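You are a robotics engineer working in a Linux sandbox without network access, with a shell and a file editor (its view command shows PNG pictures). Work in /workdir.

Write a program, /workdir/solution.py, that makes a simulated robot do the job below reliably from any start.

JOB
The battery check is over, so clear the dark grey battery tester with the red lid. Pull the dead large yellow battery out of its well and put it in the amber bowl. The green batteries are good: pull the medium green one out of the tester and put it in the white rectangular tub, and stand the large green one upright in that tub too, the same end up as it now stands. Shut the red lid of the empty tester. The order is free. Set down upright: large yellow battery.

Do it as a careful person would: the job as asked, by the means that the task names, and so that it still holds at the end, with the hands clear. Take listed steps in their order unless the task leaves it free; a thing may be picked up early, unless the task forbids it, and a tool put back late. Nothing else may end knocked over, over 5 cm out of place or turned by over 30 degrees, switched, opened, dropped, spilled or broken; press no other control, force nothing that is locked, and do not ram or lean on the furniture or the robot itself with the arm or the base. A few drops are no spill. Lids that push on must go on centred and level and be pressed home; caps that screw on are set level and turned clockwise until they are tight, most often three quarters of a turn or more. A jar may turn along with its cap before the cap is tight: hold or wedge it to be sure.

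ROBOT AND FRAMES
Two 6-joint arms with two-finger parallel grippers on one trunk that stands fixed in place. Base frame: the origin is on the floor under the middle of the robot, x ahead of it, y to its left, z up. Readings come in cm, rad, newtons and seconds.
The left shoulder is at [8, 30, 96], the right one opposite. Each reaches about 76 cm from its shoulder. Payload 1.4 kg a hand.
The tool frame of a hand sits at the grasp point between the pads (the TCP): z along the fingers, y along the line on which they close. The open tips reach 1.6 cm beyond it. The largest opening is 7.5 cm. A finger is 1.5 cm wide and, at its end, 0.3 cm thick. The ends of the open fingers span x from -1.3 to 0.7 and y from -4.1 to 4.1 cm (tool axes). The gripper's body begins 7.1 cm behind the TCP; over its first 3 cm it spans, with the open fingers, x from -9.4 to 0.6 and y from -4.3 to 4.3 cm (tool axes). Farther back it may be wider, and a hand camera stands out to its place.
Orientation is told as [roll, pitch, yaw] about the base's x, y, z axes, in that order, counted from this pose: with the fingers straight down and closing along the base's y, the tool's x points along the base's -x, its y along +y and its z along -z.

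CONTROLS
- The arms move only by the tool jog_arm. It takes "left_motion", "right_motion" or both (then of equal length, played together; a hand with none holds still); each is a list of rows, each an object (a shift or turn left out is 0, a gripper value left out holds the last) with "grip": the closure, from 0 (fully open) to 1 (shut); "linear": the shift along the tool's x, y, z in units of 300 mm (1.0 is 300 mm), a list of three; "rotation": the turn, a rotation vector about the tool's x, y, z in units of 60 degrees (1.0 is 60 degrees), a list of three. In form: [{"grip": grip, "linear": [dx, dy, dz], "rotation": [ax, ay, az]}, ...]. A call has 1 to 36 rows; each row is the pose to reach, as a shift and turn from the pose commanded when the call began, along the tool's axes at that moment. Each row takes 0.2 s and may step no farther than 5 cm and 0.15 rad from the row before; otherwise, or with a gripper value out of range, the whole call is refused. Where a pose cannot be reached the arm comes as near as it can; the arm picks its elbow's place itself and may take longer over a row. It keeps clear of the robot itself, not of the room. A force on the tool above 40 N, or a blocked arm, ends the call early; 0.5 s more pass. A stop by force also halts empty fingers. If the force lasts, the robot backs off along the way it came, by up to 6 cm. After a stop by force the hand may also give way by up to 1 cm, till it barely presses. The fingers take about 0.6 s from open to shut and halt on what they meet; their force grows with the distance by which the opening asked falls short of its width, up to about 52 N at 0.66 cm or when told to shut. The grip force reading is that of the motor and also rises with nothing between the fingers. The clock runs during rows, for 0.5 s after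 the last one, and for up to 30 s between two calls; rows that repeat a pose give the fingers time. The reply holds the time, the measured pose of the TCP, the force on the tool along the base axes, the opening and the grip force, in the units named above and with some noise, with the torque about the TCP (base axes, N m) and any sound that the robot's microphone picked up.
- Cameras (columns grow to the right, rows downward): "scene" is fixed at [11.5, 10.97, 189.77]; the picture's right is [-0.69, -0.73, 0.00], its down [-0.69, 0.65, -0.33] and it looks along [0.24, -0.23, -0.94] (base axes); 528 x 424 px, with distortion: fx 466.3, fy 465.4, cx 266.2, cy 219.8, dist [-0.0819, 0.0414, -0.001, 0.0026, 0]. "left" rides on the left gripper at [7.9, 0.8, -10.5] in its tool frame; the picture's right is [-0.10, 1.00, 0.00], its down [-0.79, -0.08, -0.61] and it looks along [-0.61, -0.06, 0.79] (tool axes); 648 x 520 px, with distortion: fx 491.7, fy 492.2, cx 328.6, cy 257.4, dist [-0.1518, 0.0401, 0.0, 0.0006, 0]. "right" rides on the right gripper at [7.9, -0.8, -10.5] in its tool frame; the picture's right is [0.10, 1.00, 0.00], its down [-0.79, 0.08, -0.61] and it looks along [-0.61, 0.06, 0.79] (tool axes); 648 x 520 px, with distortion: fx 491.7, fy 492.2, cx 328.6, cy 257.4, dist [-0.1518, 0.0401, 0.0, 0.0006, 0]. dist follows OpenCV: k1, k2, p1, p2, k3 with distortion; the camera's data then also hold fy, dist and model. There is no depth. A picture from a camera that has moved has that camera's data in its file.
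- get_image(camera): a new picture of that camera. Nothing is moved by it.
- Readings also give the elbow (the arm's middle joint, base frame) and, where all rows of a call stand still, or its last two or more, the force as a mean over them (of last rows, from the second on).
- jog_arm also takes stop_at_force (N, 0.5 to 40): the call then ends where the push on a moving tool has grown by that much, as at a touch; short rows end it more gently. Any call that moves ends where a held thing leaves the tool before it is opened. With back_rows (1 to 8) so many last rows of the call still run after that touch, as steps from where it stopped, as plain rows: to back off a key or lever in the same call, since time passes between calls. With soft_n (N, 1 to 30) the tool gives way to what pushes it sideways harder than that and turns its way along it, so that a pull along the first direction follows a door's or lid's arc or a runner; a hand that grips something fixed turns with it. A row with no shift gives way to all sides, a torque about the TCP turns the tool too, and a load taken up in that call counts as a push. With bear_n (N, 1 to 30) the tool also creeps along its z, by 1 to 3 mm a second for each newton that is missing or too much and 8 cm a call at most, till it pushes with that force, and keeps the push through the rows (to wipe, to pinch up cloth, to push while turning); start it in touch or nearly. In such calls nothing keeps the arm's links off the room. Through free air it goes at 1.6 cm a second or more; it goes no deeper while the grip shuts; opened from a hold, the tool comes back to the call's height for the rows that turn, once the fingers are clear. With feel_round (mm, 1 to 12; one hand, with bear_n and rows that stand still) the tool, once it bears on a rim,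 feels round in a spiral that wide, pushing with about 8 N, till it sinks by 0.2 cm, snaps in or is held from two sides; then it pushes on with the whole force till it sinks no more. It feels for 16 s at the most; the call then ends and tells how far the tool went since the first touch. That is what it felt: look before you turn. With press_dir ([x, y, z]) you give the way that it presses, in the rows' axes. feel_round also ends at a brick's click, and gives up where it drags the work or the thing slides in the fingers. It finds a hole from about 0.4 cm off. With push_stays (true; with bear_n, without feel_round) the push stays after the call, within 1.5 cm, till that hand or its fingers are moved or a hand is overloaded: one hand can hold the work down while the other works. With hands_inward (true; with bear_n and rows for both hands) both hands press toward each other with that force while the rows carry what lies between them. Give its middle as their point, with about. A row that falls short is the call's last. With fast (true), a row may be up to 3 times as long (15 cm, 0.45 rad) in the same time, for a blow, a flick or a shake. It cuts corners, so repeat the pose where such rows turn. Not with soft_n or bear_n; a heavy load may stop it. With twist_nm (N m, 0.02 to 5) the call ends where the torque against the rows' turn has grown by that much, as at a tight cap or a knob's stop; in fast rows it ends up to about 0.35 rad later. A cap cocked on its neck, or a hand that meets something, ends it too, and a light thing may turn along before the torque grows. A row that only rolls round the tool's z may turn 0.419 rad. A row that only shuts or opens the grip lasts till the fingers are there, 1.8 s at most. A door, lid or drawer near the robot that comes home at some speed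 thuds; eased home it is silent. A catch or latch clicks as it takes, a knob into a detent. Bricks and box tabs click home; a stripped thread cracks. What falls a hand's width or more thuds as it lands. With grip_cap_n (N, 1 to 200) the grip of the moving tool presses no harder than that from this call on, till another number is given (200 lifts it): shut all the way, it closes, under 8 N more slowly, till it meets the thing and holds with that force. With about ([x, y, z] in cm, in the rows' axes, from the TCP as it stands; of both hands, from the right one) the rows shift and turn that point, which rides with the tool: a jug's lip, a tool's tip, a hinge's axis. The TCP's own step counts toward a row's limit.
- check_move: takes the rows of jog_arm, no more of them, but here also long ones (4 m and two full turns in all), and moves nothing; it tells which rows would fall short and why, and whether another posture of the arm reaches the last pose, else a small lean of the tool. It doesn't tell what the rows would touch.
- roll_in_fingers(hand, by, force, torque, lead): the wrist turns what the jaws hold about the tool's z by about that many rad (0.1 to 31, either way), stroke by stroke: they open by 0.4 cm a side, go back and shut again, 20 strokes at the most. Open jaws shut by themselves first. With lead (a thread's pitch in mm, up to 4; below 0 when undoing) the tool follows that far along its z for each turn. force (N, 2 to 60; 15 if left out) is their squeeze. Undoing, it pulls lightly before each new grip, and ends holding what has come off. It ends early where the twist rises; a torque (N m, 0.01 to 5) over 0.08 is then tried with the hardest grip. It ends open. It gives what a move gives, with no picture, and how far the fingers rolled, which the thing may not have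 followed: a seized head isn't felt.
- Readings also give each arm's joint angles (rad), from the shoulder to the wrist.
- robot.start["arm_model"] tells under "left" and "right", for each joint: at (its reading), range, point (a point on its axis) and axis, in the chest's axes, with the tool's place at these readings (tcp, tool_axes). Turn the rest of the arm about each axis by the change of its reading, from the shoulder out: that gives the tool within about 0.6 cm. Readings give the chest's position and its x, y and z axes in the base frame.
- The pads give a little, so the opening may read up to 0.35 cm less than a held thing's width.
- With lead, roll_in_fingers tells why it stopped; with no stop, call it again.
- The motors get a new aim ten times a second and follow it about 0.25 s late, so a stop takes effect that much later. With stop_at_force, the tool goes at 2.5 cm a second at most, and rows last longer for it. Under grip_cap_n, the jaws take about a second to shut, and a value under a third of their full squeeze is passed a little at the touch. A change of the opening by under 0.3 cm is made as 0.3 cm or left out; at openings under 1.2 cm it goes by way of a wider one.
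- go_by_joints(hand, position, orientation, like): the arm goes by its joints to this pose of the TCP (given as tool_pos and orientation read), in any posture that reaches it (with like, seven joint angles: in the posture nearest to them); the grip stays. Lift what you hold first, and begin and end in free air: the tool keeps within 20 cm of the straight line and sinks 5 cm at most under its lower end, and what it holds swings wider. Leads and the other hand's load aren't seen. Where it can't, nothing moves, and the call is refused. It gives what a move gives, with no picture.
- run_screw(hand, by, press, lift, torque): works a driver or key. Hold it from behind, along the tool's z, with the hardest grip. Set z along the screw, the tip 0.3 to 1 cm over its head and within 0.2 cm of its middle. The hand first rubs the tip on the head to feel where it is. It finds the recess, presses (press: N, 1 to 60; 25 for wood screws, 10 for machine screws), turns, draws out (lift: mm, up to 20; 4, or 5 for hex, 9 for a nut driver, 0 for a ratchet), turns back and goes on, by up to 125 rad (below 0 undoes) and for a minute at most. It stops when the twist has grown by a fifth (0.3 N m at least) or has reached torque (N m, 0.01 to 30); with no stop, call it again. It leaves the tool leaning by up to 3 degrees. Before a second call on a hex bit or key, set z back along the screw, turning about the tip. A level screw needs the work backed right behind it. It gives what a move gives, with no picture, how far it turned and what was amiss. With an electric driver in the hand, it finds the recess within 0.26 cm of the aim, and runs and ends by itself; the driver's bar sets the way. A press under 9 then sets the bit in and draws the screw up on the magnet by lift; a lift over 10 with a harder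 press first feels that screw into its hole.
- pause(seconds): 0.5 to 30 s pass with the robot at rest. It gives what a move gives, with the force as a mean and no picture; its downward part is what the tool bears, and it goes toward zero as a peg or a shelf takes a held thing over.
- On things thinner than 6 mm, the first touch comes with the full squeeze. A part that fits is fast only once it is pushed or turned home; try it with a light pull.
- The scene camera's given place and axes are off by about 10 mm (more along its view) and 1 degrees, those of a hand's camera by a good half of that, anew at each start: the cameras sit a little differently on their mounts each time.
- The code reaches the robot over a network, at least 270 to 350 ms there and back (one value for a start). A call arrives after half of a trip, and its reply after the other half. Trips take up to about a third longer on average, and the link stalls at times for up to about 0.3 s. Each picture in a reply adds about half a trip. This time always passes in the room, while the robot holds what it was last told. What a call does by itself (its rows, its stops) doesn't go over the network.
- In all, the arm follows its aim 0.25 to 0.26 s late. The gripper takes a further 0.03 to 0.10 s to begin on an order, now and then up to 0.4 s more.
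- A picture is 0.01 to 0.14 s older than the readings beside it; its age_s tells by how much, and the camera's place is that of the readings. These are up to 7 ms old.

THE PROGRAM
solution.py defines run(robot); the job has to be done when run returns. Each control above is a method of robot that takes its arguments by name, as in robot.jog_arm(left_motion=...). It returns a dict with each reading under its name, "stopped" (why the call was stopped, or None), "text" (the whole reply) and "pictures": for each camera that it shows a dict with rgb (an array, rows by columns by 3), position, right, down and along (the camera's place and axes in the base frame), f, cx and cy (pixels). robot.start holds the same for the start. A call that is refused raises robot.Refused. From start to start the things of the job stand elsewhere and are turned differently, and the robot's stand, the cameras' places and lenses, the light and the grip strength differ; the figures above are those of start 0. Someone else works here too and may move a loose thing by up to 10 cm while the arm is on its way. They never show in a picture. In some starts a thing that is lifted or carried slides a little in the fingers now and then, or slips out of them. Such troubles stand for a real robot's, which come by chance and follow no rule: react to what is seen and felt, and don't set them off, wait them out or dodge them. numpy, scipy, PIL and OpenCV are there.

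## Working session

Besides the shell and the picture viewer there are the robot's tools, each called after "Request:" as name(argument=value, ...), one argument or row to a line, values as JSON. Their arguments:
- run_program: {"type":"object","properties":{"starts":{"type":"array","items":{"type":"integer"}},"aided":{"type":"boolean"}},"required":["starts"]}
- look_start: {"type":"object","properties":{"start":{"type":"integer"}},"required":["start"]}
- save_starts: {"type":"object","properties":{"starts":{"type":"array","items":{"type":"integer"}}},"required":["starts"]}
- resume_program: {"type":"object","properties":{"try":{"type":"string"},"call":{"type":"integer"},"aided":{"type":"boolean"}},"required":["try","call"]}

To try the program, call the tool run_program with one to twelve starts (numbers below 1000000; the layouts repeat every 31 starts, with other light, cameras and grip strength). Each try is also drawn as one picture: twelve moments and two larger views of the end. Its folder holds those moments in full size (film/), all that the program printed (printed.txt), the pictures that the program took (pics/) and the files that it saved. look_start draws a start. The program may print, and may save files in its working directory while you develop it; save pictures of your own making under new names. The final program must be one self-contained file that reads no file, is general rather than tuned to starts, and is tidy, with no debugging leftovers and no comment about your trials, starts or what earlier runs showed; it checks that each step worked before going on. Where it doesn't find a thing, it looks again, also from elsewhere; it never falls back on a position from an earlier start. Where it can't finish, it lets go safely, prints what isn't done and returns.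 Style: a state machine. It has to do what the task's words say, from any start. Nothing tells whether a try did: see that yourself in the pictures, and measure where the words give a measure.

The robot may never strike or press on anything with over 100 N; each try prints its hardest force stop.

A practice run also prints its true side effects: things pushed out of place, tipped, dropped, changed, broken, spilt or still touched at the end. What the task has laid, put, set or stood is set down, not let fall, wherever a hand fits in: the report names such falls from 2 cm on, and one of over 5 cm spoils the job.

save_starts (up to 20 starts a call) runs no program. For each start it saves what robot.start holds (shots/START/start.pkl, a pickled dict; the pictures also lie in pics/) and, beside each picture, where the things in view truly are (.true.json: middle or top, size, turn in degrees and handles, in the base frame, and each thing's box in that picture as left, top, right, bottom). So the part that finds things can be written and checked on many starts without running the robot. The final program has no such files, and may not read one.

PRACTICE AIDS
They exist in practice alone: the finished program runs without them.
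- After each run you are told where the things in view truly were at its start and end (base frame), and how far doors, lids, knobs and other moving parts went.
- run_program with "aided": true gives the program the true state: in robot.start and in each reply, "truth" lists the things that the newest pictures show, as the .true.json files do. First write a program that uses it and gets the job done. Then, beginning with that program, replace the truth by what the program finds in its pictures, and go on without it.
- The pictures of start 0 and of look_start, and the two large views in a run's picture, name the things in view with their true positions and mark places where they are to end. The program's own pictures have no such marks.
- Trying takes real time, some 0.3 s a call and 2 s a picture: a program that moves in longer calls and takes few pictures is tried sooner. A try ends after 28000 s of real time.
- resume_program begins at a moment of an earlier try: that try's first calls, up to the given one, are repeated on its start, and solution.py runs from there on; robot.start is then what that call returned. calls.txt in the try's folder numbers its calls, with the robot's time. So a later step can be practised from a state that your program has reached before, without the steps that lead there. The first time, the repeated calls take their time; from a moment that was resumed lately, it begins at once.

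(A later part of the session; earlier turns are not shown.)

Request:
run_program(
  starts=[0,2,5,7,9,13,14,16],
  aided=true,
)

```text
start 0: the program ran to its end; ended at 95 s after 67 calls; force stops 0; side effects: none; picture: runs/006_start0/film.png
truly, at the start (base frame, cm): large battery middle [52.0, -6.6, 95.6], turned -90.0 degrees; amber bowl middle [51.6, 9.9, 93.6], turned -72.0 degrees; medium battery middle [52.0, -10.8, 96.2], turned -90.0 degrees; battery tub middle [44.2, -32.2, 93.4], turned -9.0 degrees; large battery middle [39.8, -19.0, 94.4], turned 147.0 degrees; battery tester lid middle [55.4, -10.0, 101.3], turned to 100.0 degrees (shut 0.0, open 100.0); led candle middle [59.1, 27.4, 99.4], turned 10.0 degrees; bunch of bananas middle [62.6, 46.3, 108.7], turned -90.0 degrees; led candle middle [60.6, -37.7, 99.3], turned 60.0 degrees; banana stand middle [65.1, 45.7, 106.5], turned -90.0 degrees; headlamp switch middle [46.7, -79.0, 98.2], slid to -0.0 (shut 0.0, open 0.2); headlamp head middle [46.0, -78.9, 95.0], turned to 0.0 degrees (shut 0.0, open 60.0); bunch of bananas middle [62.8, -62.6, 107.7], turned -90.0 degrees; headlamp middle [50.4, -79.4, 95.8], turned -96.0 degrees
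truly, at the end (base frame, cm): large battery middle [52.0, -6.6, 95.6], turned -90.0 degrees; amber bowl middle [51.6, 9.9, 93.6], turned -72.0 degrees; medium battery middle [52.0, -10.8, 96.2], turned -90.0 degrees; battery tub middle [44.2, -32.2, 93.4], turned -9.0 degrees; large battery middle [39.8, -19.0, 94.4], turned 147.0 degrees; battery tester lid middle [55.4, -10.0, 101.3], turned to 100.0 degrees (shut 0.0, open 100.0); led candle middle [59.1, 27.4, 99.4], turned 10.0 degrees; led candle middle [60.6, -37.7, 99.3], turned 60.0 degrees; battery tester middle [51.2, -10.0, 95.0], turned -90.0 degrees; banana stand middle [65.1, 45.7, 106.5], turned -90.0 degrees; bunch of bananas middle [62.8, -62.6, 107.7], turned -90.0 degrees; banana stand middle [65.2, -60.8, 106.5], turned -90.0 degrees
truly, parts that move: battery tester lid turns from 0 (shut) to 100 (open) degrees: 100 at the start, 100 to 100 on the way, 100 at the end; headlamp switch slides from 0 (shut) to 2 (open) mm: -0 at the start, -0 to -0 on the way, -0 at the end; headlamp head turns from 0 (shut) to 60 (open) degrees: 0 at the start, 0 to 0 on the way, 0 at the end; tap lever turns from 0 (shut) to 35 (open) degrees: 0 at the start, 0 to 0 on the way, 0 at the end
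-12.3   98.5 ] err=[ 0.01 -0.02  0.53] dq=[  0  -7 -10  11   4   6] F=[-0.2, 0.3, 2.0] M=[0.0, 0.06, -0.03] w=4.19 gf=0.0 stop=None 
fric     t=71.6 cmd=[ 45.94 -12.52  98.5 ] err=[ 0.13 -0.01 -0.43] dq=[ -2  18 -11   9   2   4] F=[4.5, 2.2, 1.0] M=[-0.06, 0.06, -0.01] w=4.19 gf=0.0 stop=None 
fric     t=73.1 cmd=[ 45.17 -12.74  98.5 ] err=[ 0.17 -0.11 -0.37] dq=[ -3  17 -11   9  -1   1] F=[3.6, 1.6, 0.9] M=[-0.04, 0.0, 0.0] w=4.19 gf=0.0 stop=None 
fric     t=74.5 cmd=[ 45.94 -12.52  98.5 ] err=[-0.15 -0.15  0.12] dq=[-2 -8  4  2  2  4] F=[-3.5, -2.7, -1.2] M=[-0.03, -0.02, 0.0] w=4.19 gf=0.1 stop=None 
fric     t=75.9 cmd=[ 46.71 -12.3   98.5 ] err=[-0.02 -0.02  0.1 ] dq=[ 0 -5  5 -4  4  6] F=[-4.1, -2.7, -2.4] M=[0.02, -0.06, -0.04] w=4.19 gf=0.1 stop=None 
fric     t=77.3 cmd=[ 46.49 -11.53  98.5 ] err=[ 0.06 -0.21  0.09] dq=[-7 -5  7 -7 -5 -3] F=[-5.8, -3.1, -3.5] M=[0.01, -0.02, 0.06] w=4.19 gf=0.1 stop=None 
fric     t=78.7 cmd=[ 46.27 -10.76  98.5 ] err=[ 0.02 -0.12  0.02] dq=[-3 -6 10 -8 -5 -1] F=[-4.2, -3.8, -0.9] M=[0.03, -0.03, 0.08] w=4.19 gf=0.1 stop=None 
fric     t=80.2 cmd=[ 46.49 -11.53  98.5 ] err=[0.05 0.11 0.04] dq=[ 4  1  2 -5  5  8] F=[-0.9, -0.2, -0.8] M=[0.02, -0.05, -0.04] w=4.19 gf=0.1 stop=None 
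fric     t=81.6 cmd=[ 46.71 -12.3   98.5 ] err=[0.12 0.16 0.05] dq=[ 4  4 -5 -1  6 10] F=[-0.3, 0.9, 1.0] M=[-0.01, -0.04, -0.07] w=4.19 gf=0.0 stop=None 
fric     t=83.0 cmd=[ 46.93 -13.07  98.5 ] err=[ 0.11  0.24 -0.03] dq=[ 6  9 -9  2  8 11] F=[3.2, 2.7, 1.2] M=[0.01, 0.0, -0.05] w=4.19 gf=0.1 stop=None 
fric     t=84.4 cmd=[ 46.71 -12.3   98.5 ] err=[ 0.17 -0.14 -0.05] dq=[-5  4 -2 -1 -4 -3] F=[1.6, 1.0, 0.9] M=[-0.02, 0.0, 0.03] w=4.19 gf=0.1 stop=None 
move     t=86.7 cmd=[ 40.46 -14.08 106.5 ] err=[ 0.25 -0.16 -0.69] dq=[-11  10  13 -12 -12  -9] F=[0.2, -1.6, -3.8] M=[0.03, -0.03, 0.06] w=7.48 gf=0.0 stop=None 
jmove    t=88.6 cmd=[ 31.24 -21.78 105.2 ] err=[0.14 0.14 0.13] dq=[ 6  6 -7 -1 10 12] F=[2.2, 1.4, 3.0] M=[0.01, -0.01, -0.07] w=7.48 gf=0.1 stop=None 
move     t=90.0 cmd=[ 32.19 -21.48 100.2 ] err=[-0.08 -0.02  0.31] dq=[ 3 -9 -3  5  5  3] F=[0.8, 1.0, 2.2] M=[-0.06, 0.06, -0.07] w=7.48 gf=0.0 stop=None 
move     t=91.9 cmd=[ 31.24 -21.78 106.2 ] err=[-0.05 -0.08 -0.36] dq=[ -1  -7  18 -11   3   2] F=[-4.0, 0.3, -6.0] M=[0.0, -0.12, -0.04] w=7.48 gf=0.1 stop=None 
jmove    t=94.3 cmd=[ 32. -36. 112.] err=[-0.05  0.01 -0.31] dq=[  2 -12  25 -15   4   3] F=[-0.4, 1.8, -2.5] M=[-0.03, -0.07, -0.11] w=7.48 gf=0.1 stop=None

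start 2: the program crashed; ended at 64 s after 45 calls; force stops 0; side effects: none; picture: runs/006_start2/film.png
truly, at the start (base frame, cm): large battery middle [67.0, 18.4, 95.6], turned -90.0 degrees; amber bowl middle [57.0, 40.9, 93.6], turned -159.0 degrees; medium battery middle [67.0, 14.2, 96.2], turned -90.0 degrees; battery tub middle [58.0, -15.6, 93.4], turned -20.0 degrees; large battery middle [54.0, 14.0, 94.4], turned 87.0 degrees; battery tester lid middle [70.4, 15.0, 101.3], turned to 100.0 degrees (shut 0.0, open 100.0); battery tester middle [66.2, 15.0, 95.0], turned -90.0 degrees; headlamp middle [65.4, -54.4, 95.8], turned -96.0 degrees; led candle middle [75.6, -12.7, 99.3], turned 60.0 degrees; headlamp band middle [69.0, -60.7, 93.1], its own corners [[63.3, -58.0, 91.5], [64.1, -50.4, 91.5], [64.1, -50.4, 94.7], [63.3, -58.0, 94.7]], 18% lying open; led candle middle [74.1, 52.4, 99.4], turned 10.0 degrees; bunch of bananas middle [77.8, -37.6, 107.7], turned -90.0 degrees; led candle middle [74.4, -53.5, 100.6], turned 110.0 degrees; banana stand middle [80.2, -35.8, 106.5], turned -90.0 degrees
truly, at the end (base frame, cm): large battery middle [67.0, 18.4, 95.6], turned -90.0 degrees; amber bowl middle [57.0, 40.9, 93.6], turned -159.0 degrees; medium battery middle [67.0, 14.2, 96.2], turned -90.0 degrees; battery tub middle [58.0, -15.6, 93.4], turned -20.0 degrees; large battery middle [54.0, 14.0, 94.4], turned 87.0 degrees; battery tester lid middle [70.4, 15.0, 101.3], turned to 100.0 degrees (shut 0.0, open 100.0); battery tester middle [66.2, 15.0, 95.0], turned -90.0 degrees; led candle middle [75.6, -12.7, 99.3], turned 60.0 degrees; led candle middle [74.1, 52.4, 99.4], turned 10.0 degrees
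truly, parts that move: battery tester lid turns from 0 (shut) to 100 (open) degrees: 100 at the start, 100 to 100 on the way, 100 at the end
  7 -27  -3  -2] F=[5.3, 0.5, 2.2] M=[-0.03, -0.1, -0.02] w=7.5 gf=0.1 stop=None 
jmove    t=46.0 cmd=[ 45.46  16.84 105.2 ] err=[ 0.3   0.33 -0.33] dq=[-8 11 -3 -2  3  0] F=[4.3, -0.9, 0.9] M=[-0.01, -0.1, 0.01] w=7.5 gf=0.0 stop=None 
move     t=47.4 cmd=[ 46.41  16.53 100.2 ] err=[0.06 0.25 0.5 ] dq=[ -4  -5 -12  14   5   2] F=[1.2, -0.4, 2.3] M=[0.03, 0.11, 0.02] w=7.5 gf=0.1 stop=None 
move     t=49.3 cmd=[ 45.46  16.84 106.2 ] err=[ 0.02  0.15 -0.42] dq=[-3  2  9 -6  3  0] F=[-2.9, 0.2, -5.6] M=[-0.05, -0.09, -0.05] w=7.5 gf=0.2 stop=None 
jmove    t=51.9 cmd=[ 32.  36. 112.] err=[ 0.43 -0.16  0.03] dq=[ 19   8  -5 -10  19  21] F=[0.3, -0.5, -0.4] M=[0.06, -0.11, 0.02] w=7.5 gf=0.0 stop=None 
jmove    t=55.9 cmd=[ 46.54   1.62 106.  ] err=[-0.21 -0.3   0.09] dq=[-2 -7  3 11 -5 -5] F=[-8.3, -6.9, -6.1] M=[-0.06, 0.03, 0.01] w=7.5 gf=0.1 stop=None 
move     t=57.6 cmd=[ 46.54   1.62 106.  ] err=[-0.1  -0.06  0.25] dq=[-1 -7  4 -1 -4  0] F=[0.1, -0.2, 1.8] M=[-0.04, 0.02, 0.04] w=4.2 gf=0.0 stop=None 
move     t=59.2 cmd=[ 46.54   1.62 106.  ] err=[-0.07 -0.08  0.24] dq=[-1 -7  4 -1 -4  0] F=[-1.1, -2.3, -0.8] M=[-0.01, 0.03, -0.05] w=1.5 gf=0.1 stop=None 
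jmove    t=62.5 cmd=[ 56.14   9.1  104.5 ] err=[ 0.05 -0.27  0.76] dq=[ -4 -13  -3   5  -6  -6] F=[3.4, 3.1, 4.2] M=[-0.08, 0.09, -0.02] w=7.5 gf=0.1 stop=None 
move     t=63.7 cmd=[ 58.85  10.38 102.52] err=[-0.36  0.12  0.44] dq=[  6 -18  20 -10   4   1] F=[-11.6, -10.1, -4.4] M=[0.09, -0.09, -0.03] w=7.5 gf=0.1 stop=None 
Traceback (most recent call last):
  File "solution.py", line 128, in run
    H.move(B-5.5*a+[0,0,max(1,up)],R,grip=gr(4.2),step=0.7); H.pic(tag='near')
    ~~~~~~^^^^^^^^^^^^^^^^^^^^^^^^^^^^^^^^^^^^^^^^^^^^^^^^^
  File "solution.py", line 73, in move
    if not s.k.ok(s.p+s.R@d*k/n,s.R@rot(w*k/n)): raise RuntimeError(f'unreachable {tag} {p} row {k}/{n} {s.k.ik(s.p+s.R@d*k/n,s.R@rot(w*k/n))}')
                                                 ^^^^^^^^^^^^^^^^^^^^^^^^^^^^^^^^^^^^^^^^^^^^^^^^^^^^^^^^^^^^^^^^^^^^^^^^^^^^^^^^^^^^^^^^^^^^^^^
RuntimeError: unreachable move [ 62.02140499  11.86256727 102.52233977] row 4/5 (array([0.69143808, 1.16110847, 0.24018892, 0.61846431, 1.79906925,
       0.10855387]), np.float64(0.20527891730742964), np.float64(-0.40779516362999146))

start 5: the program ran to its end; ended at 101 s after 69 calls; force stops 0; side effects: none; picture: runs/006_start5/film.png
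truly, at the start (base frame, cm): large battery middle [67.0, 8.4, 95.6], turned -90.0 degrees; amber bowl middle [54.7, 30.0, 93.6], turned 12.0 degrees; medium battery middle [67.0, 4.2, 96.2], turned -90.0 degrees; battery tub middle [57.2, -17.0, 93.4], turned 136.0 degrees; large battery middle [50.0, 3.9, 94.4], turned -118.0 degrees; battery tester lid middle [70.4, 5.0, 101.3], turned to 100.0 degrees (shut 0.0, open 100.0); led candle middle [75.6, -22.7, 99.3], turned 60.0 degrees; battery tester middle [66.2, 5.0, 95.0], turned -90.0 degrees; headlamp middle [65.4, -64.4, 95.8], turned -96.0 degrees
truly, at the end (base frame, cm): large battery middle [67.0, 8.4, 95.6], turned -90.0 degrees; amber bowl middle [54.7, 30.0, 93.6], turned 12.0 degrees; medium battery middle [67.0, 4.2, 96.2], turned -90.0 degrees; battery tub middle [57.2, -17.0, 93.4], turned 136.0 degrees; large battery middle [50.0, 3.9, 94.4], turned -118.0 degrees; battery tester lid middle [70.4, 5.0, 101.3], turned to 100.0 degrees (shut 0.0, open 100.0); headlamp switch middle [61.7, -64.0, 98.2], slid to -0.0 (shut 0.0, open 0.2); headlamp head middle [61.0, -63.9, 95.0], turned to 0.0 degrees (shut 0.0, open 60.0); led candle middle [74.1, 42.4, 99.4], turned 10.0 degrees
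truly, parts that move: battery tester lid turns from 0 (shut) to 100 (open) degrees: 100 at the start, 100 to 100 on the way, 100 at the end; headlamp switch slides from 0 (shut) to 2 (open) mm: -0 at the start, -0 to -0 on the way, -0 at the end; headlamp head turns from 0 (shut) to 60 (open) degrees: 0 at the start, 0 to 0 on the way, 0 at the end
  0.03  0.49] dq=[ 3 -6 -4  5  3  4] F=[2.1, 2.8, 3.1] M=[0.0, 0.09, -0.09] w=4.14 gf=0.0 stop=None 
fric     t=75.5 cmd=[ 61.1    1.99 102.52] err=[ 0.02  0.04 -1.15] dq=[ 1 18 -3  9  2  2] F=[6.7, 4.3, 1.2] M=[-0.03, 0.07, 0.03] w=4.14 gf=0.2 stop=None 
fric     t=77.0 cmd=[ 60.35   1.71 102.52] err=[ 0.16  0.06 -0.94] dq=[ -1  21 -12  12  -1   1] F=[6.9, 3.5, 1.0] M=[-0.03, 0.06, 0.0] w=4.14 gf=0.0 stop=None 
fric     t=78.4 cmd=[ 61.1    1.99 102.52] err=[-0.08 -0.07  0.49] dq=[ -1 -13  11  -8   2   2] F=[-10.8, -7.2, -3.1] M=[0.03, -0.08, -0.03] w=4.14 gf=0.0 stop=None 
fric     t=79.8 cmd=[ 61.85   2.27 102.52] err=[-0.17  0.02  0.57] dq=[  3 -16  16 -12   5   4] F=[-6.8, -3.4, -1.7] M=[0.05, -0.06, -0.03] w=4.14 gf=0.1 stop=None 
fric     t=81.2 cmd=[ 61.57   3.02 102.52] err=[ 0.07 -0.22  0.6 ] dq=[ -4 -12   7  -8  -5  -2] F=[-7.1, -4.5, -2.1] M=[0.02, -0.04, 0.04] w=4.14 gf=0.1 stop=None 
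fric     t=82.7 cmd=[ 61.29   3.77 102.52] err=[ 0.01 -0.22  0.62] dq=[ -5 -15  13  -8  -7  -5] F=[-2.4, -3.2, 0.6] M=[0.01, -0.02, 0.14] w=4.14 gf=0.1 stop=None 
fric     t=84.1 cmd=[ 61.57   3.02 102.52] err=[-0.06  0.23  0.65] dq=[ 4 -5 -7  1  5  2] F=[2.3, 1.3, 1.4] M=[-0.04, 0.02, -0.01] w=4.14 gf=0.1 stop=None 
fric     t=85.5 cmd=[ 61.85   2.27 102.52] err=[-0.09  0.09 -0.24] dq=[ 5  5 -2  5  8  7] F=[3.9, 3.6, 0.6] M=[-0.03, 0.05, -0.05] w=4.14 gf=0.1 stop=None 
fric     t=87.0 cmd=[ 62.13   1.53 102.52] err=[-0.09  0.22 -0.69] dq=[ 6 13 -5  8 10 10] F=[5.1, 4.1, 1.2] M=[0.01, 0.08, -0.04] w=4.14 gf=0.2 stop=None 
fric     t=88.4 cmd=[ 61.85   2.27 102.52] err=[ 0.01 -0.19 -0.7 ] dq=[-2  5 10  0 -2  4] F=[-3.2, -2.6, -2.7] M=[0.04, 0.05, -0.02] w=4.14 gf=0.0 stop=None 
move     t=90.5 cmd=[ 55.76  -0.   106.5 ] err=[ 0.23  0.05 -0.48] dq=[-3 13 -6  1 -5 -4] F=[6.0, 4.0, 1.8] M=[-0.01, -0.03, 0.05] w=7.46 gf=0.1 stop=None 
jmove    t=93.4 cmd=[ 42.87  -1.59 105.2 ] err=[ 0.27 -0.08 -0.79] dq=[ -3  10  14 -13   7   7] F=[-2.5, -1.1, -3.7] M=[-0.02, -0.12, -0.12] w=7.46 gf=0.0 stop=None 
move     t=94.8 cmd=[ 43.66  -0.98 100.2 ] err=[ 0.15 -0.04 -0.03] dq=[ 0  3 -2 -1  9  7] F=[4.3, 2.7, 3.8] M=[-0.06, 0.07, -0.05] w=7.46 gf=0.1 stop=None 
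move     t=96.7 cmd=[ 42.87  -1.59 106.2 ] err=[ 0.07 -0.09  0.  ] dq=[  0 -10  19 -16   7   5] F=[-2.8, -2.3, -4.2] M=[0.02, -0.08, -0.01] w=7.46 gf=0.1 stop=None 
jmove    t=100.4 cmd=[ 32. -36. 112.] err=[ 0.32 -0.1  -0.02] dq=[  0   4   3 -13   1   1] F=[4.0, 0.3, 4.5] M=[-0.06, -0.03, -0.05] w=7.46 gf=0.1 stop=None

start 7: the program ran to its end; ended at 94 s after 67 calls; force stops 0; side effects: none; picture: runs/006_start7/film.png
truly, at the start (base frame, cm): large battery middle [57.0, -1.6, 95.6], turned -90.0 degrees; amber bowl middle [46.0, 17.2, 93.6], turned 164.0 degrees; medium battery middle [57.0, -5.8, 96.2], turned -90.0 degrees; battery tub middle [48.2, -32.5, 93.4], turned 180.0 degrees; large battery middle [37.7, -15.0, 94.4], turned -17.0 degrees; battery tester lid middle [60.4, -5.0, 101.3], turned to 100.0 degrees (shut 0.0, open 100.0); led candle middle [64.1, 32.4, 99.4], turned 10.0 degrees; headlamp head middle [51.0, -73.9, 95.0], turned to 0.0 degrees (shut 0.0, open 60.0); headlamp switch middle [51.7, -74.0, 98.2], slid to -0.0 (shut 0.0, open 0.2); led candle middle [65.6, -32.7, 99.3], turned 60.0 degrees; headlamp middle [55.4, -74.4, 95.8], turned -96.0 degrees; battery tester middle [56.2, -5.0, 95.0], turned -90.0 degrees
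truly, at the end (base frame, cm): large battery middle [57.0, -1.6, 95.6], turned -90.0 degrees; amber bowl middle [46.0, 17.2, 93.6], turned 164.0 degrees; medium battery middle [57.0, -5.8, 96.2], turned -90.0 degrees; battery tub middle [48.2, -32.5, 93.4], turned 180.0 degrees; large battery middle [37.7, -15.0, 94.4], turned -17.0 degrees; battery tester lid middle [60.4, -5.0, 101.3], turned to 100.0 degrees (shut 0.0, open 100.0); led candle middle [65.6, -32.7, 99.3], turned 60.0 degrees; bunch of bananas middle [67.8, -57.6, 107.7], turned -90.0 degrees; battery tester middle [56.2, -5.0, 95.0], turned -90.0 degrees
truly, parts that move: battery tester lid turns from 0 (shut) to 100 (open) degrees: 100 at the start, 100 to 100 on the way, 100 at the end; headlamp head turns from 0 (shut) to 60 (open) degrees: 0 at the start, 0 to 0 on the way, 0 at the end; headlamp switch slides from 0 (shut) to 2 (open) mm: -0 at the start, -0 to -0 on the way, -0 at the end; tap lever turns from 0 (shut) to 35 (open) degrees: 0 at the start, 0 to 0 on the way, 0 at the end
     t=68.8 cmd=[51.76 -7.48 98.5 ] err=[-0.01 -0.03  0.55] dq=[  1  -5 -11  10   7   4] F=[1.5, 1.0, 1.1] M=[-0.04, 0.02, -0.01] w=4.19 gf=0.0 stop=None 
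fric     t=70.2 cmd=[51.   -7.72 98.5 ] err=[-0.06 -0.09 -0.57] dq=[ 0 12 -5 10  6  1] F=[9.3, 4.0, 3.2] M=[-0.04, 0.05, -0.06] w=4.19 gf=0.0 stop=None 
fric     t=71.6 cmd=[50.24 -7.97 98.5 ] err=[ 0.03 -0.11 -0.62] dq=[-1 15 -4  5  4 -1] F=[4.9, 2.7, 1.3] M=[-0.02, 0.07, 0.0] w=4.19 gf=0.1 stop=None 
fric     t=73.0 cmd=[51.   -7.72 98.5 ] err=[ 0.02 -0.09  0.35] dq=[  0 -10   6  -8   5   1] F=[-4.7, -2.5, -2.9] M=[0.02, -0.1, -0.05] w=4.19 gf=0.1 stop=None 
fric     t=74.4 cmd=[51.76 -7.48 98.5 ] err=[-0.    0.02  0.25] dq=[ 1 -8  6 -7  7  4] F=[-5.1, -2.4, -2.3] M=[0.06, -0.07, -0.05] w=4.19 gf=0.0 stop=None 
fric     t=75.8 cmd=[51.52 -6.72 98.5 ] err=[ 0.02 -0.24  0.25] dq=[ -3 -12  11  -9  -3  -8] F=[-4.2, -2.3, -1.6] M=[0.02, -0.04, 0.02] w=4.19 gf=0.0 stop=None 
fric     t=77.2 cmd=[51.27 -5.95 98.5 ] err=[-0.1  -0.07  0.23] dq=[  0 -12  10  -7  -4  -5] F=[-3.8, -3.2, -1.9] M=[0.05, -0.08, 0.08] w=4.19 gf=0.0 stop=None 
fric     t=78.7 cmd=[51.52 -6.72 98.5 ] err=[-0.07  0.2   0.17] dq=[ 5 -3  1 -2  6  6] F=[2.1, 1.7, 2.3] M=[-0.02, 0.01, -0.04] w=4.19 gf=0.1 stop=None 
fric     t=80.1 cmd=[51.76 -7.48 98.5 ] err=[ 0.01  0.06 -0.01] dq=[ 3  2 -4  2  8  6] F=[4.2, 3.0, 2.7] M=[-0.01, 0.05, -0.06] w=4.19 gf=0.0 stop=None 
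fric     t=81.5 cmd=[52.01 -8.24 98.5 ] err=[ 0.01  0.01 -0.21] dq=[ 3  8 -8  7  8  6] F=[4.6, 3.2, 2.0] M=[-0.04, 0.05, -0.08] w=4.19 gf=0.1 stop=None 
fric     t=82.9 cmd=[51.76 -7.48 98.5 ] err=[-0.06 -0.13 -0.2 ] dq=[ 0  4  1  2  0 -5] F=[-0.4, -0.2, 0.0] M=[-0.01, 0.01, 0.04] w=4.19 gf=0.0 stop=None 
move     t=85.1 cmd=[ 45.57  -9.46 106.5 ] err=[ 0.19  0.09 -0.84] dq=[ -3  16   8  -9 -11  -7] F=[-1.2, -1.0, -3.3] M=[0.07, -0.08, 0.06] w=7.49 gf=0.0 stop=None 
jmove    t=87.8 cmd=[ 29.56 -18.85 105.2 ] err=[0.15 0.04 0.2 ] dq=[ 2  1 -5 -3  5  5] F=[0.8, 1.0, -1.0] M=[0.06, -0.12, -0.08] w=7.49 gf=0.1 stop=None 
move     t=89.2 cmd=[ 30.47 -18.42 100.2 ] err=[-0.16 -0.01  0.45] dq=[  6  -5 -14  18   7   7] F=[0.7, 0.5, 3.4] M=[-0.09, 0.07, -0.05] w=7.49 gf=0.1 stop=None 
move     t=91.0 cmd=[ 29.56 -18.85 106.2 ] err=[-0.1  -0.09 -0.23] dq=[ 2 -5 13 -5  5  5] F=[-3.2, 0.3, -6.0] M=[0.06, -0.08, -0.03] w=7.49 gf=0.1 stop=None 
jmove    t=93.8 cmd=[ 32. -36. 112.] err=[-0.04  0.03 -0.07] dq=[ 2 -2  4 -1  3  5] F=[-2.7, 2.0, -3.5] M=[-0.04, 0.0, -0.08] w=7.49 gf=0.1 stop=None

start 9: the program ran to its end; ended at 99 s after 68 calls; force stops 0; side effects: none; picture: runs/006_start9/film.png
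truly, at the start (base frame, cm): large battery middle [57.0, 8.4, 95.6], turned -90.0 degrees; amber bowl middle [44.1, 32.8, 93.6], turned 179.0 degrees; medium battery middle [57.0, 4.2, 96.2], turned -90.0 degrees; battery tub middle [47.3, -16.2, 93.4], turned 117.0 degrees; large battery middle [41.4, 9.5, 94.4], turned -101.0 degrees; battery tester lid middle [60.4, 5.0, 101.3], turned to 100.0 degrees (shut 0.0, open 100.0); led candle middle [65.6, -22.7, 99.3], turned 60.0 degrees; led candle middle [64.1, 42.4, 99.4], turned 10.0 degrees; battery tester middle [56.2, 5.0, 95.0], turned -90.0 degrees; banana stand middle [70.2, -45.8, 106.5], turned -90.0 degrees
truly, at the end (base frame, cm): large battery middle [57.0, 8.4, 95.6], turned -90.0 degrees; amber bowl middle [44.1, 32.8, 93.6], turned 179.0 degrees; medium battery middle [57.0, 4.2, 96.2], turned -90.0 degrees; battery tub middle [47.3, -16.2, 93.4], turned 117.0 degrees; large battery middle [41.4, 9.5, 94.4], turned -101.0 degrees; battery tester lid middle [60.4, 5.0, 101.3], turned to 100.0 degrees (shut 0.0, open 100.0); led candle middle [64.1, 42.4, 99.4], turned 10.0 degrees; headlamp head middle [51.0, -63.9, 95.0], turned to 0.0 degrees (shut 0.0, open 60.0); led candle middle [65.6, -22.7, 99.3], turned 60.0 degrees; bunch of bananas middle [67.8, -47.6, 107.7], turned -90.0 degrees; headlamp middle [55.4, -64.4, 95.8], turned -96.0 degrees; banana stand middle [70.2, -45.8, 106.5], turned -90.0 degrees; battery tester middle [56.2, 5.0, 95.0], turned -90.0 degrees; bunch of bananas middle [67.6, 61.3, 108.7], turned -90.0 degrees; led candle middle [64.4, -63.5, 100.6], turned 110.0 degrees
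truly, parts that move: battery tester lid turns from 0 (shut) to 100 (open) degrees: 100 at the start, 100 to 100 on the way, 100 at the end; headlamp head turns from 0 (shut) to 60 (open) degrees: 0 at the start, 0 to 0 on the way, 0 at the end
 stop=None 
fric     t=72.4 cmd=[51.96  1.99 99.1 ] err=[-0.11  0.11  0.67] dq=[  3  -8 -10  11   5   6] F=[1.1, 0.0, 1.8] M=[-0.02, 0.04, 0.0] w=4.2 gf=0.0 stop=None 
fric     t=73.8 cmd=[51.23  1.67 99.1 ] err=[-0.03  0.04 -0.79] dq=[ 0 18 -8 12  2  3] F=[5.9, 4.3, 2.2] M=[-0.04, 0.02, -0.01] w=4.2 gf=0.1 stop=None 
fric     t=75.3 cmd=[50.5   1.35 99.1 ] err=[ 0.   -0.09 -0.66] dq=[-2 12 -4  8  1  0] F=[2.9, 2.3, 1.0] M=[-0.02, 0.05, 0.01] w=4.2 gf=0.0 stop=None 
fric     t=76.8 cmd=[51.23  1.67 99.1 ] err=[-0.11 -0.04  0.55] dq=[  0 -17   9  -7   2   3] F=[-4.3, -3.3, -1.9] M=[0.04, -0.01, 0.03] w=4.2 gf=0.0 stop=None 
fric     t=78.2 cmd=[51.96  1.99 99.1 ] err=[-0.11 -0.03  0.42] dq=[  1 -13   7  -5   5   4] F=[-7.8, -4.9, -3.1] M=[0.05, -0.08, -0.09] w=4.2 gf=0.1 stop=None 
fric     t=79.6 cmd=[51.64  2.72 99.1 ] err=[ 0.1  -0.16  0.35] dq=[-5 -8  3 -3 -5 -5] F=[-8.1, -7.4, -2.4] M=[0.04, -0.06, 0.1] w=4.2 gf=0.1 stop=None 
fric     t=81.1 cmd=[51.32  3.45 99.1 ] err=[ 0.03 -0.14  0.33] dq=[ -4 -10   7  -4  -6  -6] F=[-4.0, -4.6, -2.1] M=[0.05, -0.01, 0.06] w=4.2 gf=0.1 stop=None 
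fric     t=82.5 cmd=[51.64  2.72 99.1 ] err=[-0.03  0.22  0.37] dq=[ 4 -1 -8  2  2  4] F=[-1.2, 0.2, -0.2] M=[0.02, -0.05, -0.02] w=4.2 gf=0.1 stop=None 
fric     t=84.0 cmd=[51.96  1.99 99.1 ] err=[-0.03  0.21  0.02] dq=[  4   6 -14   9   7   6] F=[0.3, 1.2, 0.1] M=[0.01, -0.02, -0.04] w=4.2 gf=0.0 stop=None 
fric     t=85.4 cmd=[52.29  1.26 99.1 ] err=[-0.1   0.16 -0.52] dq=[ 4 12 -7  9  7  6] F=[7.7, 7.4, 3.1] M=[-0.04, 0.11, -0.1] w=4.2 gf=0.1 stop=None 
fric     t=86.9 cmd=[51.96  1.99 99.1 ] err=[-0.06 -0.17 -0.58] dq=[-2  6  5  2 -2 -3] F=[-1.7, -1.8, -1.8] M=[0.01, 0.01, 0.04] w=4.2 gf=0.0 stop=None 
move     t=89.1 cmd=[ 46.01  -0.62 106.5 ] err=[ 0.37  0.29 -0.26] dq=[ -2  20 -17   1  -7  -6] F=[5.2, 3.4, 1.7] M=[0.05, -0.08, 0.06] w=7.5 gf=0.1 stop=None 
jmove    t=91.1 cmd=[ 35.4   2.8 105.2] err=[ 0.05  0.13 -0.5 ] dq=[ 3  7  8 -8  9 14] F=[-2.3, -3.6, -3.7] M=[0.04, -0.07, -0.03] w=7.5 gf=0.1 stop=None 
move     t=92.6 cmd=[ 36.06   3.54 100.2 ] err=[ 0.05 -0.    0.54] dq=[  1  -5 -12   8   9  12] F=[1.7, 3.4, 2.6] M=[-0.06, 0.06, -0.11] w=7.5 gf=0.1 stop=None 
move     t=94.5 cmd=[ 35.4   2.8 106.2] err=[-0.02 -0.12 -0.16] dq=[ 1 -5 13 -7  9  9] F=[-3.4, -3.1, -4.5] M=[0.04, -0.07, -0.09] w=7.5 gf=0.0 stop=None 
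jmove    t=98.7 cmd=[ 32. -36. 112.] err=[ 0.22 -0.09  0.14] dq=[ 0  3 -4 -8  4  4] F=[1.3, -0.3, 2.3] M=[0.02, -0.08, 0.0] w=7.5 gf=0.0 stop=None

start 13: the program crashed; ended at 24 s after 15 calls; force stops 0; side effects: none; picture: runs/006_start13/film.png
truly, at the start (base frame, cm): large battery middle [67.0, -11.6, 95.6], turned -90.0 degrees; amber bowl middle [58.9, 18.9, 93.6], turned 4.0 degrees; medium battery middle [67.0, -15.8, 96.2], turned -90.0 degrees; battery tub middle [59.3, -38.1, 93.4], turned 66.0 degrees; large battery middle [48.0, -21.0, 94.4], turned -35.0 degrees; battery tester lid middle [70.4, -15.0, 101.3], turned to 100.0 degrees (shut 0.0, open 100.0); battery tester middle [66.2, -15.0, 95.0], turned -90.0 degrees; petroleum jelly tub middle [50.4, 60.3, 96.1], turned -88.0 degrees; led candle middle [74.1, 22.4, 99.4], turned 10.0 degrees; led candle middle [75.6, -42.7, 99.3], turned 60.0 degrees; bunch of bananas middle [77.6, 41.3, 108.7], turned -90.0 degrees; banana stand middle [80.1, 40.7, 106.5], turned -90.0 degrees
truly, at the end (base frame, cm): large battery middle [67.0, -11.6, 95.6], turned -90.0 degrees; amber bowl middle [58.9, 18.9, 93.6], turned 4.0 degrees; medium battery middle [67.0, -15.8, 96.2], turned -90.0 degrees; battery tub middle [59.3, -38.1, 93.4], turned 66.0 degrees; large battery middle [48.0, -21.0, 94.4], turned -35.0 degrees; battery tester lid middle [70.4, -15.0, 101.3], turned to 100.0 degrees (shut 0.0, open 100.0); battery tester middle [66.2, -15.0, 95.0], turned -90.0 degrees; led candle middle [74.1, 22.4, 99.4], turned 10.0 degrees; led candle middle [75.6, -42.7, 99.3], turned 60.0 degrees; tap lever middle [106.4, -10.1, 106.8], turned to 0.0 degrees (shut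 0.0, open 35.0)
truly, parts that move: battery tester lid turns from 0 (shut) to 100 (open) degrees: 100 at the start, 100 to 100 on the way, 100 at the end; tap lever turns from 0 (shut) to 35 (open) degrees: 0 at the start, 0 to 0 on the way, 0 at the end
4 98.5 ] err=[-0.05  0.06 -0.58] dq=[ -1   6  17 -12   0  -1] F=[-3.9, 0.2, -3.1] M=[-0.03, -0.06, 0.02] w=7.5 gf=0.1 stop=None 
jmove    t=4.2 cmd=[ 32.  36. 112.] err=[-0.07 -0.07  0.04] dq=[ 7  4 -9 11 10 11] F=[1.2, -0.4, 0.7] M=[0.03, -0.01, 0.07] w=7.5 gf=0.1 stop=None 
move     t=5.8 cmd=[ 39.84 -29.92  98.5 ] err=[-0.12 -0.02 -0.55] dq=[-3  6 17 -8  0 -1] F=[-1.1, -0.5, -1.6] M=[-0.01, -0.03, -0.04] w=7.5 gf=0.0 stop=None 
jmove    t=8.6 cmd=[ 32. -36. 112.] err=[ 0.07  0.   -0.06] dq=[ 2  7 -4  4  2  2] F=[4.0, 0.3, 5.8] M=[-0.03, 0.1, -0.11] w=7.5 gf=0.0 stop=None 
jmove    t=12.6 cmd=[ 46.54  -1.62 106.  ] err=[-0.13  0.21  0.23] dq=[ -2 -14  12  -2  -5  -3] F=[4.6, -2.6, 3.5] M=[-0.01, 0.12, -0.05] w=7.5 gf=0.1 stop=None 
move     t=14.4 cmd=[ 46.54  -1.62 106.  ] err=[-0.11  0.21  0.2 ] dq=[ -4 -12  12  -2  -7  -3] F=[-2.7, 1.7, -2.1] M=[-0.01, 0.02, -0.01] w=4.2 gf=0.0 stop=None 
move     t=16.1 cmd=[ 46.54  -1.62 106.  ] err=[-0.12  0.19  0.2 ] dq=[ -2 -12  12  -2  -7  -3] F=[-1.9, 1.6, -1.1] M=[0.02, 0.01, -0.01] w=1.5 gf=0.1 stop=None 
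jmove    t=19.5 cmd=[ 56.04  -6.72 104.5 ] err=[-0.09  0.27  0.78] dq=[ -4 -15  -2  10  -4  -5] F=[-2.3, 3.0, 0.3] M=[0.02, -0.01, -0.06] w=7.47 gf=0.1 stop=None 
move     t=20.8 cmd=[ 58.78  -7.94 102.52] err=[-0.31 -0.18  0.52] dq=[  7 -14   7  -5   4   2] F=[-8.0, 6.2, -4.1] M=[-0.03, -0.04, 0.0] w=7.47 gf=0.0 stop=None 
move     t=23.3 cmd=[ 61.98  -9.36 102.52] err=[-0.2  -0.27  0.75] dq=[  6 -16  12 -15   6   3] F=[-8.8, 7.2, -3.6] M=[-0.12, -0.07, 0.04] w=4.17 gf=0.1 stop=None 
Traceback (most recent call last):
  File "solution.py", line 131, in run
    H.move(H.p+dv*0.8,step=0.27,tag='fric')
    ~~~~~~^^^^^^^^^^^^^^^^^^^^^^^^^^^^^^^^^
  File "solution.py", line 73, in move
    if not s.k.ok(s.p+s.R@d*k/n,s.R@rot(w*k/n)): raise RuntimeError(f'unreachable {tag} {p} row {k}/{n} {s.k.ik(s.p+s.R@d*k/n,s.R@rot(w*k/n))}')
                                                 ^^^^^^^^^^^^^^^^^^^^^^^^^^^^^^^^^^^^^^^^^^^^^^^^^^^^^^^^^^^^^^^^^^^^^^^^^^^^^^^^^^^^^^^^^^^^^^^
RuntimeError: unreachable fric [ 61.97539636  -9.36318121 103.32233977] row 3/3 (array([0.6585071 , 1.09144427, 0.33971262, 0.58727014, 1.78755729,
       0.10296097]), np.float64(0.304802620355493), np.float64(0.06442745238037162))

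start 14: the program ran to its end; ended at 101 s after 69 calls; force stops 0; side effects: none; picture: runs/006_start14/film.png
truly, at the start (base frame, cm): large battery middle [67.0, -1.6, 95.6], turned -90.0 degrees; amber bowl middle [55.4, 21.3, 93.6], turned 19.0 degrees; medium battery middle [67.0, -5.8, 96.2], turned -90.0 degrees; battery tub middle [52.0, -26.8, 93.4], turned -91.0 degrees; large battery middle [47.6, -8.9, 94.4], turned -1.0 degrees; battery tester lid middle [70.4, -5.0, 101.3], turned to 100.0 degrees (shut 0.0, open 100.0); battery tester middle [66.2, -5.0, 95.0], turned -90.0 degrees; led candle middle [74.1, 32.4, 99.4], turned 10.0 degrees
truly, at the end (base frame, cm): large battery middle [67.0, -1.6, 95.6], turned -90.0 degrees; amber bowl middle [55.4, 21.3, 93.6], turned 19.0 degrees; medium battery middle [67.0, -5.8, 96.2], turned -90.0 degrees; battery tub middle [52.0, -26.8, 93.4], turned -91.0 degrees; large battery middle [47.6, -8.9, 94.4], turned -1.0 degrees; battery tester lid middle [70.4, -5.0, 101.3], turned to 100.0 degrees (shut 0.0, open 100.0); led candle middle [74.1, 32.4, 99.4], turned 10.0 degrees
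truly, parts that move: battery tester lid turns from 0 (shut) to 100 (open) degrees: 100 at the start, 100 to 100 on the way, 100 at the end; tap lever turns from 0 (shut) to 35 (open) degrees: 0 at the start, 0 to 0 on the way, 0 at the end
24 100.25] err=[-0.15  0.11  0.17] dq=[ 3 -5  0  5  1  4] F=[1.4, 1.9, 1.5] M=[-0.02, 0.11, -0.02] w=4.2 gf=0.0 stop=None 
fric     t=77.0 cmd=[ 60.92  -7.45 100.25] err=[-0.03  0.07 -0.81] dq=[ 1 15 -4  9  1  2] F=[8.6, 3.9, 2.3] M=[-0.06, 0.13, -0.02] w=4.2 gf=0.1 stop=None 
fric     t=78.5 cmd=[ 60.15  -7.65 100.25] err=[-0.01  0.03 -0.79] dq=[ 0 16 -6  9 -1  1] F=[6.1, 2.9, 1.3] M=[-0.03, 0.11, -0.01] w=4.2 gf=0.1 stop=None 
fric     t=79.9 cmd=[ 60.92  -7.45 100.25] err=[-0.14  0.01  0.37] dq=[  1 -15  15 -10  -1   2] F=[-10.2, -4.4, -3.0] M=[0.08, -0.11, -0.04] w=4.2 gf=0.0 stop=None 
fric     t=81.3 cmd=[ 61.69  -7.24 100.25] err=[-0.05  0.09  0.47] dq=[  3 -12  10 -13   1   4] F=[-2.9, -1.1, -1.0] M=[0.04, -0.02, -0.02] w=4.2 gf=0.1 stop=None 
fric     t=82.7 cmd=[ 61.48  -6.46 100.25] err=[-0.   -0.26  0.41] dq=[ -4 -14  16 -12  -6  -6] F=[-5.7, -2.8, -1.8] M=[0.0, -0.08, 0.07] w=4.2 gf=0.1 stop=None 
fric     t=84.2 cmd=[ 61.27  -5.69 100.25] err=[ 0.02 -0.24  0.38] dq=[ -5 -15  16 -11  -7  -8] F=[-5.2, -3.0, -1.5] M=[0.01, -0.04, 0.06] w=4.2 gf=0.1 stop=None 
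fric     t=85.6 cmd=[ 61.48  -6.46 100.25] err=[-0.06  0.2   0.39] dq=[ 4 -5  2 -4  2  1] F=[-2.2, 0.3, -0.4] M=[0.02, -0.04, -0.04] w=4.2 gf=0.1 stop=None 
fric     t=87.0 cmd=[ 61.69  -7.24 100.25] err=[0.07 0.25 0.37] dq=[ 5  1 -9  1  3  4] F=[1.2, 1.7, 1.6] M=[0.03, 0.01, -0.05] w=4.2 gf=0.0 stop=None 
fric     t=88.4 cmd=[ 61.9   -8.01 100.25] err=[ 0.    0.24 -0.03] dq=[  6   7 -10   6   4   4] F=[2.3, 1.4, 0.8] M=[0.02, 0.02, -0.01] w=4.2 gf=0.1 stop=None 
fric     t=89.8 cmd=[ 61.69  -7.24 100.25] err=[ 0.07 -0.22 -0.06] dq=[-6  1  1  0 -6 -3] F=[3.0, 0.7, 0.9] M=[-0.01, 0.06, 0.01] w=4.2 gf=0.0 stop=None 
move     t=91.9 cmd=[ 55.42  -8.93 106.5 ] err=[ 0.51  0.14 -0.22] dq=[ -2  21 -18  -4  -6  -7] F=[6.4, 2.0, 2.5] M=[0.02, -0.07, 0.05] w=7.5 gf=0.0 stop=None 
jmove    t=93.9 cmd=[ 39.57 -12.97 105.2 ] err=[ 0.4  -0.04  0.  ] dq=[ -3  10 -10  -2   7   3] F=[1.3, -0.1, 0.9] M=[0.04, -0.12, -0.01] w=7.5 gf=0.1 stop=None 
move     t=95.4 cmd=[ 40.46 -12.52 100.2 ] err=[ 0.09 -0.12  0.5 ] dq=[ -1  -3 -14  10   7   5] F=[0.2, 0.6, 3.0] M=[-0.06, 0.06, -0.08] w=7.5 gf=0.0 stop=None 
move     t=97.2 cmd=[ 39.57 -12.97 106.2 ] err=[ 0.09  0.05 -0.29] dq=[ 2  7  3 -3  5  3] F=[-3.0, -1.5, -4.0] M=[0.03, -0.12, -0.03] w=7.5 gf=0.1 stop=None 
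jmove    t=100.1 cmd=[ 32. -36. 112.] err=[ 0.13  0.15 -0.16] dq=[13 -1  7 -7 13 10] F=[1.1, 0.8, 0.2] M=[-0.04, -0.06, -0.1] w=7.5 gf=0.0 stop=None

start 16: the program ran to its end; ended at 94 s after 67 calls; force stops 0; side effects: none; picture: runs/006_start16/film.png
truly, at the start (base frame, cm): large battery middle [52.0, 13.4, 95.6], turned -90.0 degrees; amber bowl middle [49.4, 32.0, 93.6], turned -177.0 degrees; medium battery middle [52.0, 9.2, 96.2], turned -90.0 degrees; battery tub middle [38.6, -20.2, 93.4], turned 111.0 degrees; large battery middle [43.2, 9.0, 94.4], turned -85.0 degrees; battery tester lid middle [55.4, 10.0, 101.3], turned to 100.0 degrees (shut 0.0, open 100.0); battery tester middle [51.2, 10.0, 95.0], turned -90.0 degrees; led candle middle [59.1, 47.4, 99.4], turned 10.0 degrees; headlamp band middle [54.0, -65.7, 93.1], its own corners [[48.3, -63.0, 91.5], [49.1, -55.4, 91.5], [49.1, -55.4, 94.7], [48.3, -63.0, 94.7]], 18% lying open; bunch of bananas middle [62.8, -42.6, 107.7], turned -90.0 degrees; banana stand middle [65.2, -40.8, 106.5], turned -90.0 degrees
truly, at the end (base frame, cm): large battery middle [52.0, 13.4, 95.6], turned -90.0 degrees; amber bowl middle [49.4, 32.0, 93.6], turned -177.0 degrees; medium battery middle [52.0, 9.2, 96.2], turned -90.0 degrees; battery tub middle [38.6, -20.2, 93.4], turned 111.0 degrees; large battery middle [42.8, 9.6, 94.4], turned -83.0 degrees; battery tester lid middle [55.4, 10.0, 101.3], turned to 100.0 degrees (shut 0.0, open 100.0); headlamp head middle [46.0, -58.9, 95.0], turned to 0.0 degrees (shut 0.0, open 60.0); led candle middle [59.1, 47.4, 99.4], turned 10.0 degrees; bunch of bananas middle [62.8, -42.6, 107.7], turned -90.0 degrees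; headlamp middle [50.4, -59.4, 95.8], turned -96.0 degrees; led candle middle [60.6, -17.7, 99.3], turned 60.0 degrees; banana stand middle [65.2, -40.8, 106.5], turned -90.0 degrees; led candle middle [59.4, -58.5, 100.6], turned 110.0 degrees; battery tester middle [51.2, 10.0, 95.0], turned -90.0 degrees; headlamp band middle [54.0, -65.7, 93.1], its own corners [[48.3, -63.0, 91.5], [49.1, -55.4, 91.5], [49.1, -55.4, 94.7], [48.3, -63.0, 94.7]], 18% lying open
truly, parts that move: battery tester lid turns from 0 (shut) to 100 (open) degrees: 100 at the start, 100 to 100 on the way, 100 at the end; headlamp head turns from 0 (shut) to 60 (open) degrees: 0 at the start, 0 to 0 on the way, 0 at the end
fric     t=68.2 cmd=[47.16  6.59 98.5 ] err=[-0.07  0.08  0.56] dq=[  1  -5 -11  11   4   3] F=[0.3, 0.7, 2.3] M=[-0.04, 0.04, 0.01] w=4.2 gf=0.0 stop=None 
fric     t=69.6 cmd=[46.45  6.21 98.5 ] err=[ 0.25  0.16 -0.24] dq=[-2 12 -9 -4  0  0] F=[3.6, 4.9, 2.0] M=[-0.04, 0.08, 0.0] w=4.2 gf=0.1 stop=None 
fric     t=71.0 cmd=[45.75  5.83 98.5 ] err=[ 0.17 -0.03 -0.68] dq=[-2 17 -7  6 -1 -4] F=[5.4, 6.9, 1.0] M=[-0.03, -0.05, -0.03] w=4.2 gf=0.1 stop=None 
fric     t=72.5 cmd=[46.45  6.21 98.5 ] err=[-0.05 -0.01  0.39] dq=[  0 -12  11  -8   2   0] F=[-8.0, -8.1, -3.1] M=[0.04, -0.09, 0.04] w=4.2 gf=0.0 stop=None 
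fric     t=73.9 cmd=[47.16  6.59 98.5 ] err=[-0.05 -0.    0.45] dq=[  1 -14   8  -7   4   3] F=[-3.9, -4.2, -2.1] M=[0.06, -0.04, -0.09] w=4.2 gf=0.1 stop=None 
fric     t=75.3 cmd=[46.78  7.3  98.5 ] err=[ 0.13 -0.17  0.36] dq=[ -6 -10   7  -7  -6  -8] F=[-4.9, -5.1, -2.1] M=[0.0, -0.04, 0.09] w=4.2 gf=0.1 stop=None 
fric     t=76.7 cmd=[46.4  8.  98.5] err=[ 0.09 -0.14  0.41] dq=[ -4 -13  10  -8  -9  -9] F=[-3.2, -5.1, -2.1] M=[0.05, -0.03, 0.0] w=4.2 gf=0.0 stop=None 
fric     t=78.1 cmd=[46.78  7.3  98.5 ] err=[-0.09  0.31  0.42] dq=[ 6 -1 -7  2  1  1] F=[0.6, 0.8, 1.1] M=[0.01, -0.03, 0.0] w=4.2 gf=0.0 stop=None 
fric     t=79.6 cmd=[47.16  6.59 98.5 ] err=[ 0.04  0.21 -0.01] dq=[  1   7 -11   6   4   3] F=[5.3, 7.0, 3.1] M=[-0.05, 0.06, -0.05] w=4.2 gf=0.1 stop=None 
fric     t=81.0 cmd=[47.54  5.89 98.5 ] err=[-0.1   0.2  -0.65] dq=[ 4 16 -8  7  3  5] F=[-1.9, 0.1, -0.8] M=[0.06, 0.01, -0.12] w=4.2 gf=0.2 stop=None 
fric     t=82.4 cmd=[47.16  6.59 98.5 ] err=[ 0.08 -0.25 -0.65] dq=[-6  5  8 -1 -6 -6] F=[0.6, -0.2, -1.3] M=[-0.02, 0.03, 0.07] w=4.2 gf=0.1 stop=None 
move     t=84.8 cmd=[ 41.43   3.51 106.5 ] err=[ 0.21  0.08 -0.92] dq=[ -5  20  -3   4 -10  -7] F=[1.9, 0.1, -1.6] M=[0.05, -0.03, 0.08] w=7.49 gf=0.0 stop=None 
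jmove    t=86.5 cmd=[ 36.99   2.49 105.2 ] err=[ 0.18  0.11 -0.7 ] dq=[-1 21 -7  3  2  3] F=[-1.2, -1.7, -4.2] M=[0.06, -0.07, -0.08] w=7.49 gf=0.0 stop=None 
move     t=88.0 cmd=[ 37.68   3.21 100.2 ] err=[ 0.07 -0.01  0.03] dq=[ -1   7 -14  14   3   5] F=[2.7, 2.8, 2.0] M=[-0.03, 0.06, -0.08] w=7.49 gf=0.0 stop=None 
move     t=90.0 cmd=[ 36.99   2.49 106.2 ] err=[ 0.12 -0.05 -0.19] dq=[-3  4  1  1  2  2] F=[-2.7, -2.5, -3.4] M=[0.02, -0.09, -0.03] w=7.49 gf=0.1 stop=None 
jmove    t=93.8 cmd=[ 32. -36. 112.] err=[0.22 0.03 0.08] dq=[ 6  6 -7 -2  6  3] F=[1.3, 2.3, 0.8] M=[-0.05, -0.08, -0.08] w=7.49 gf=0.0 stop=None
```

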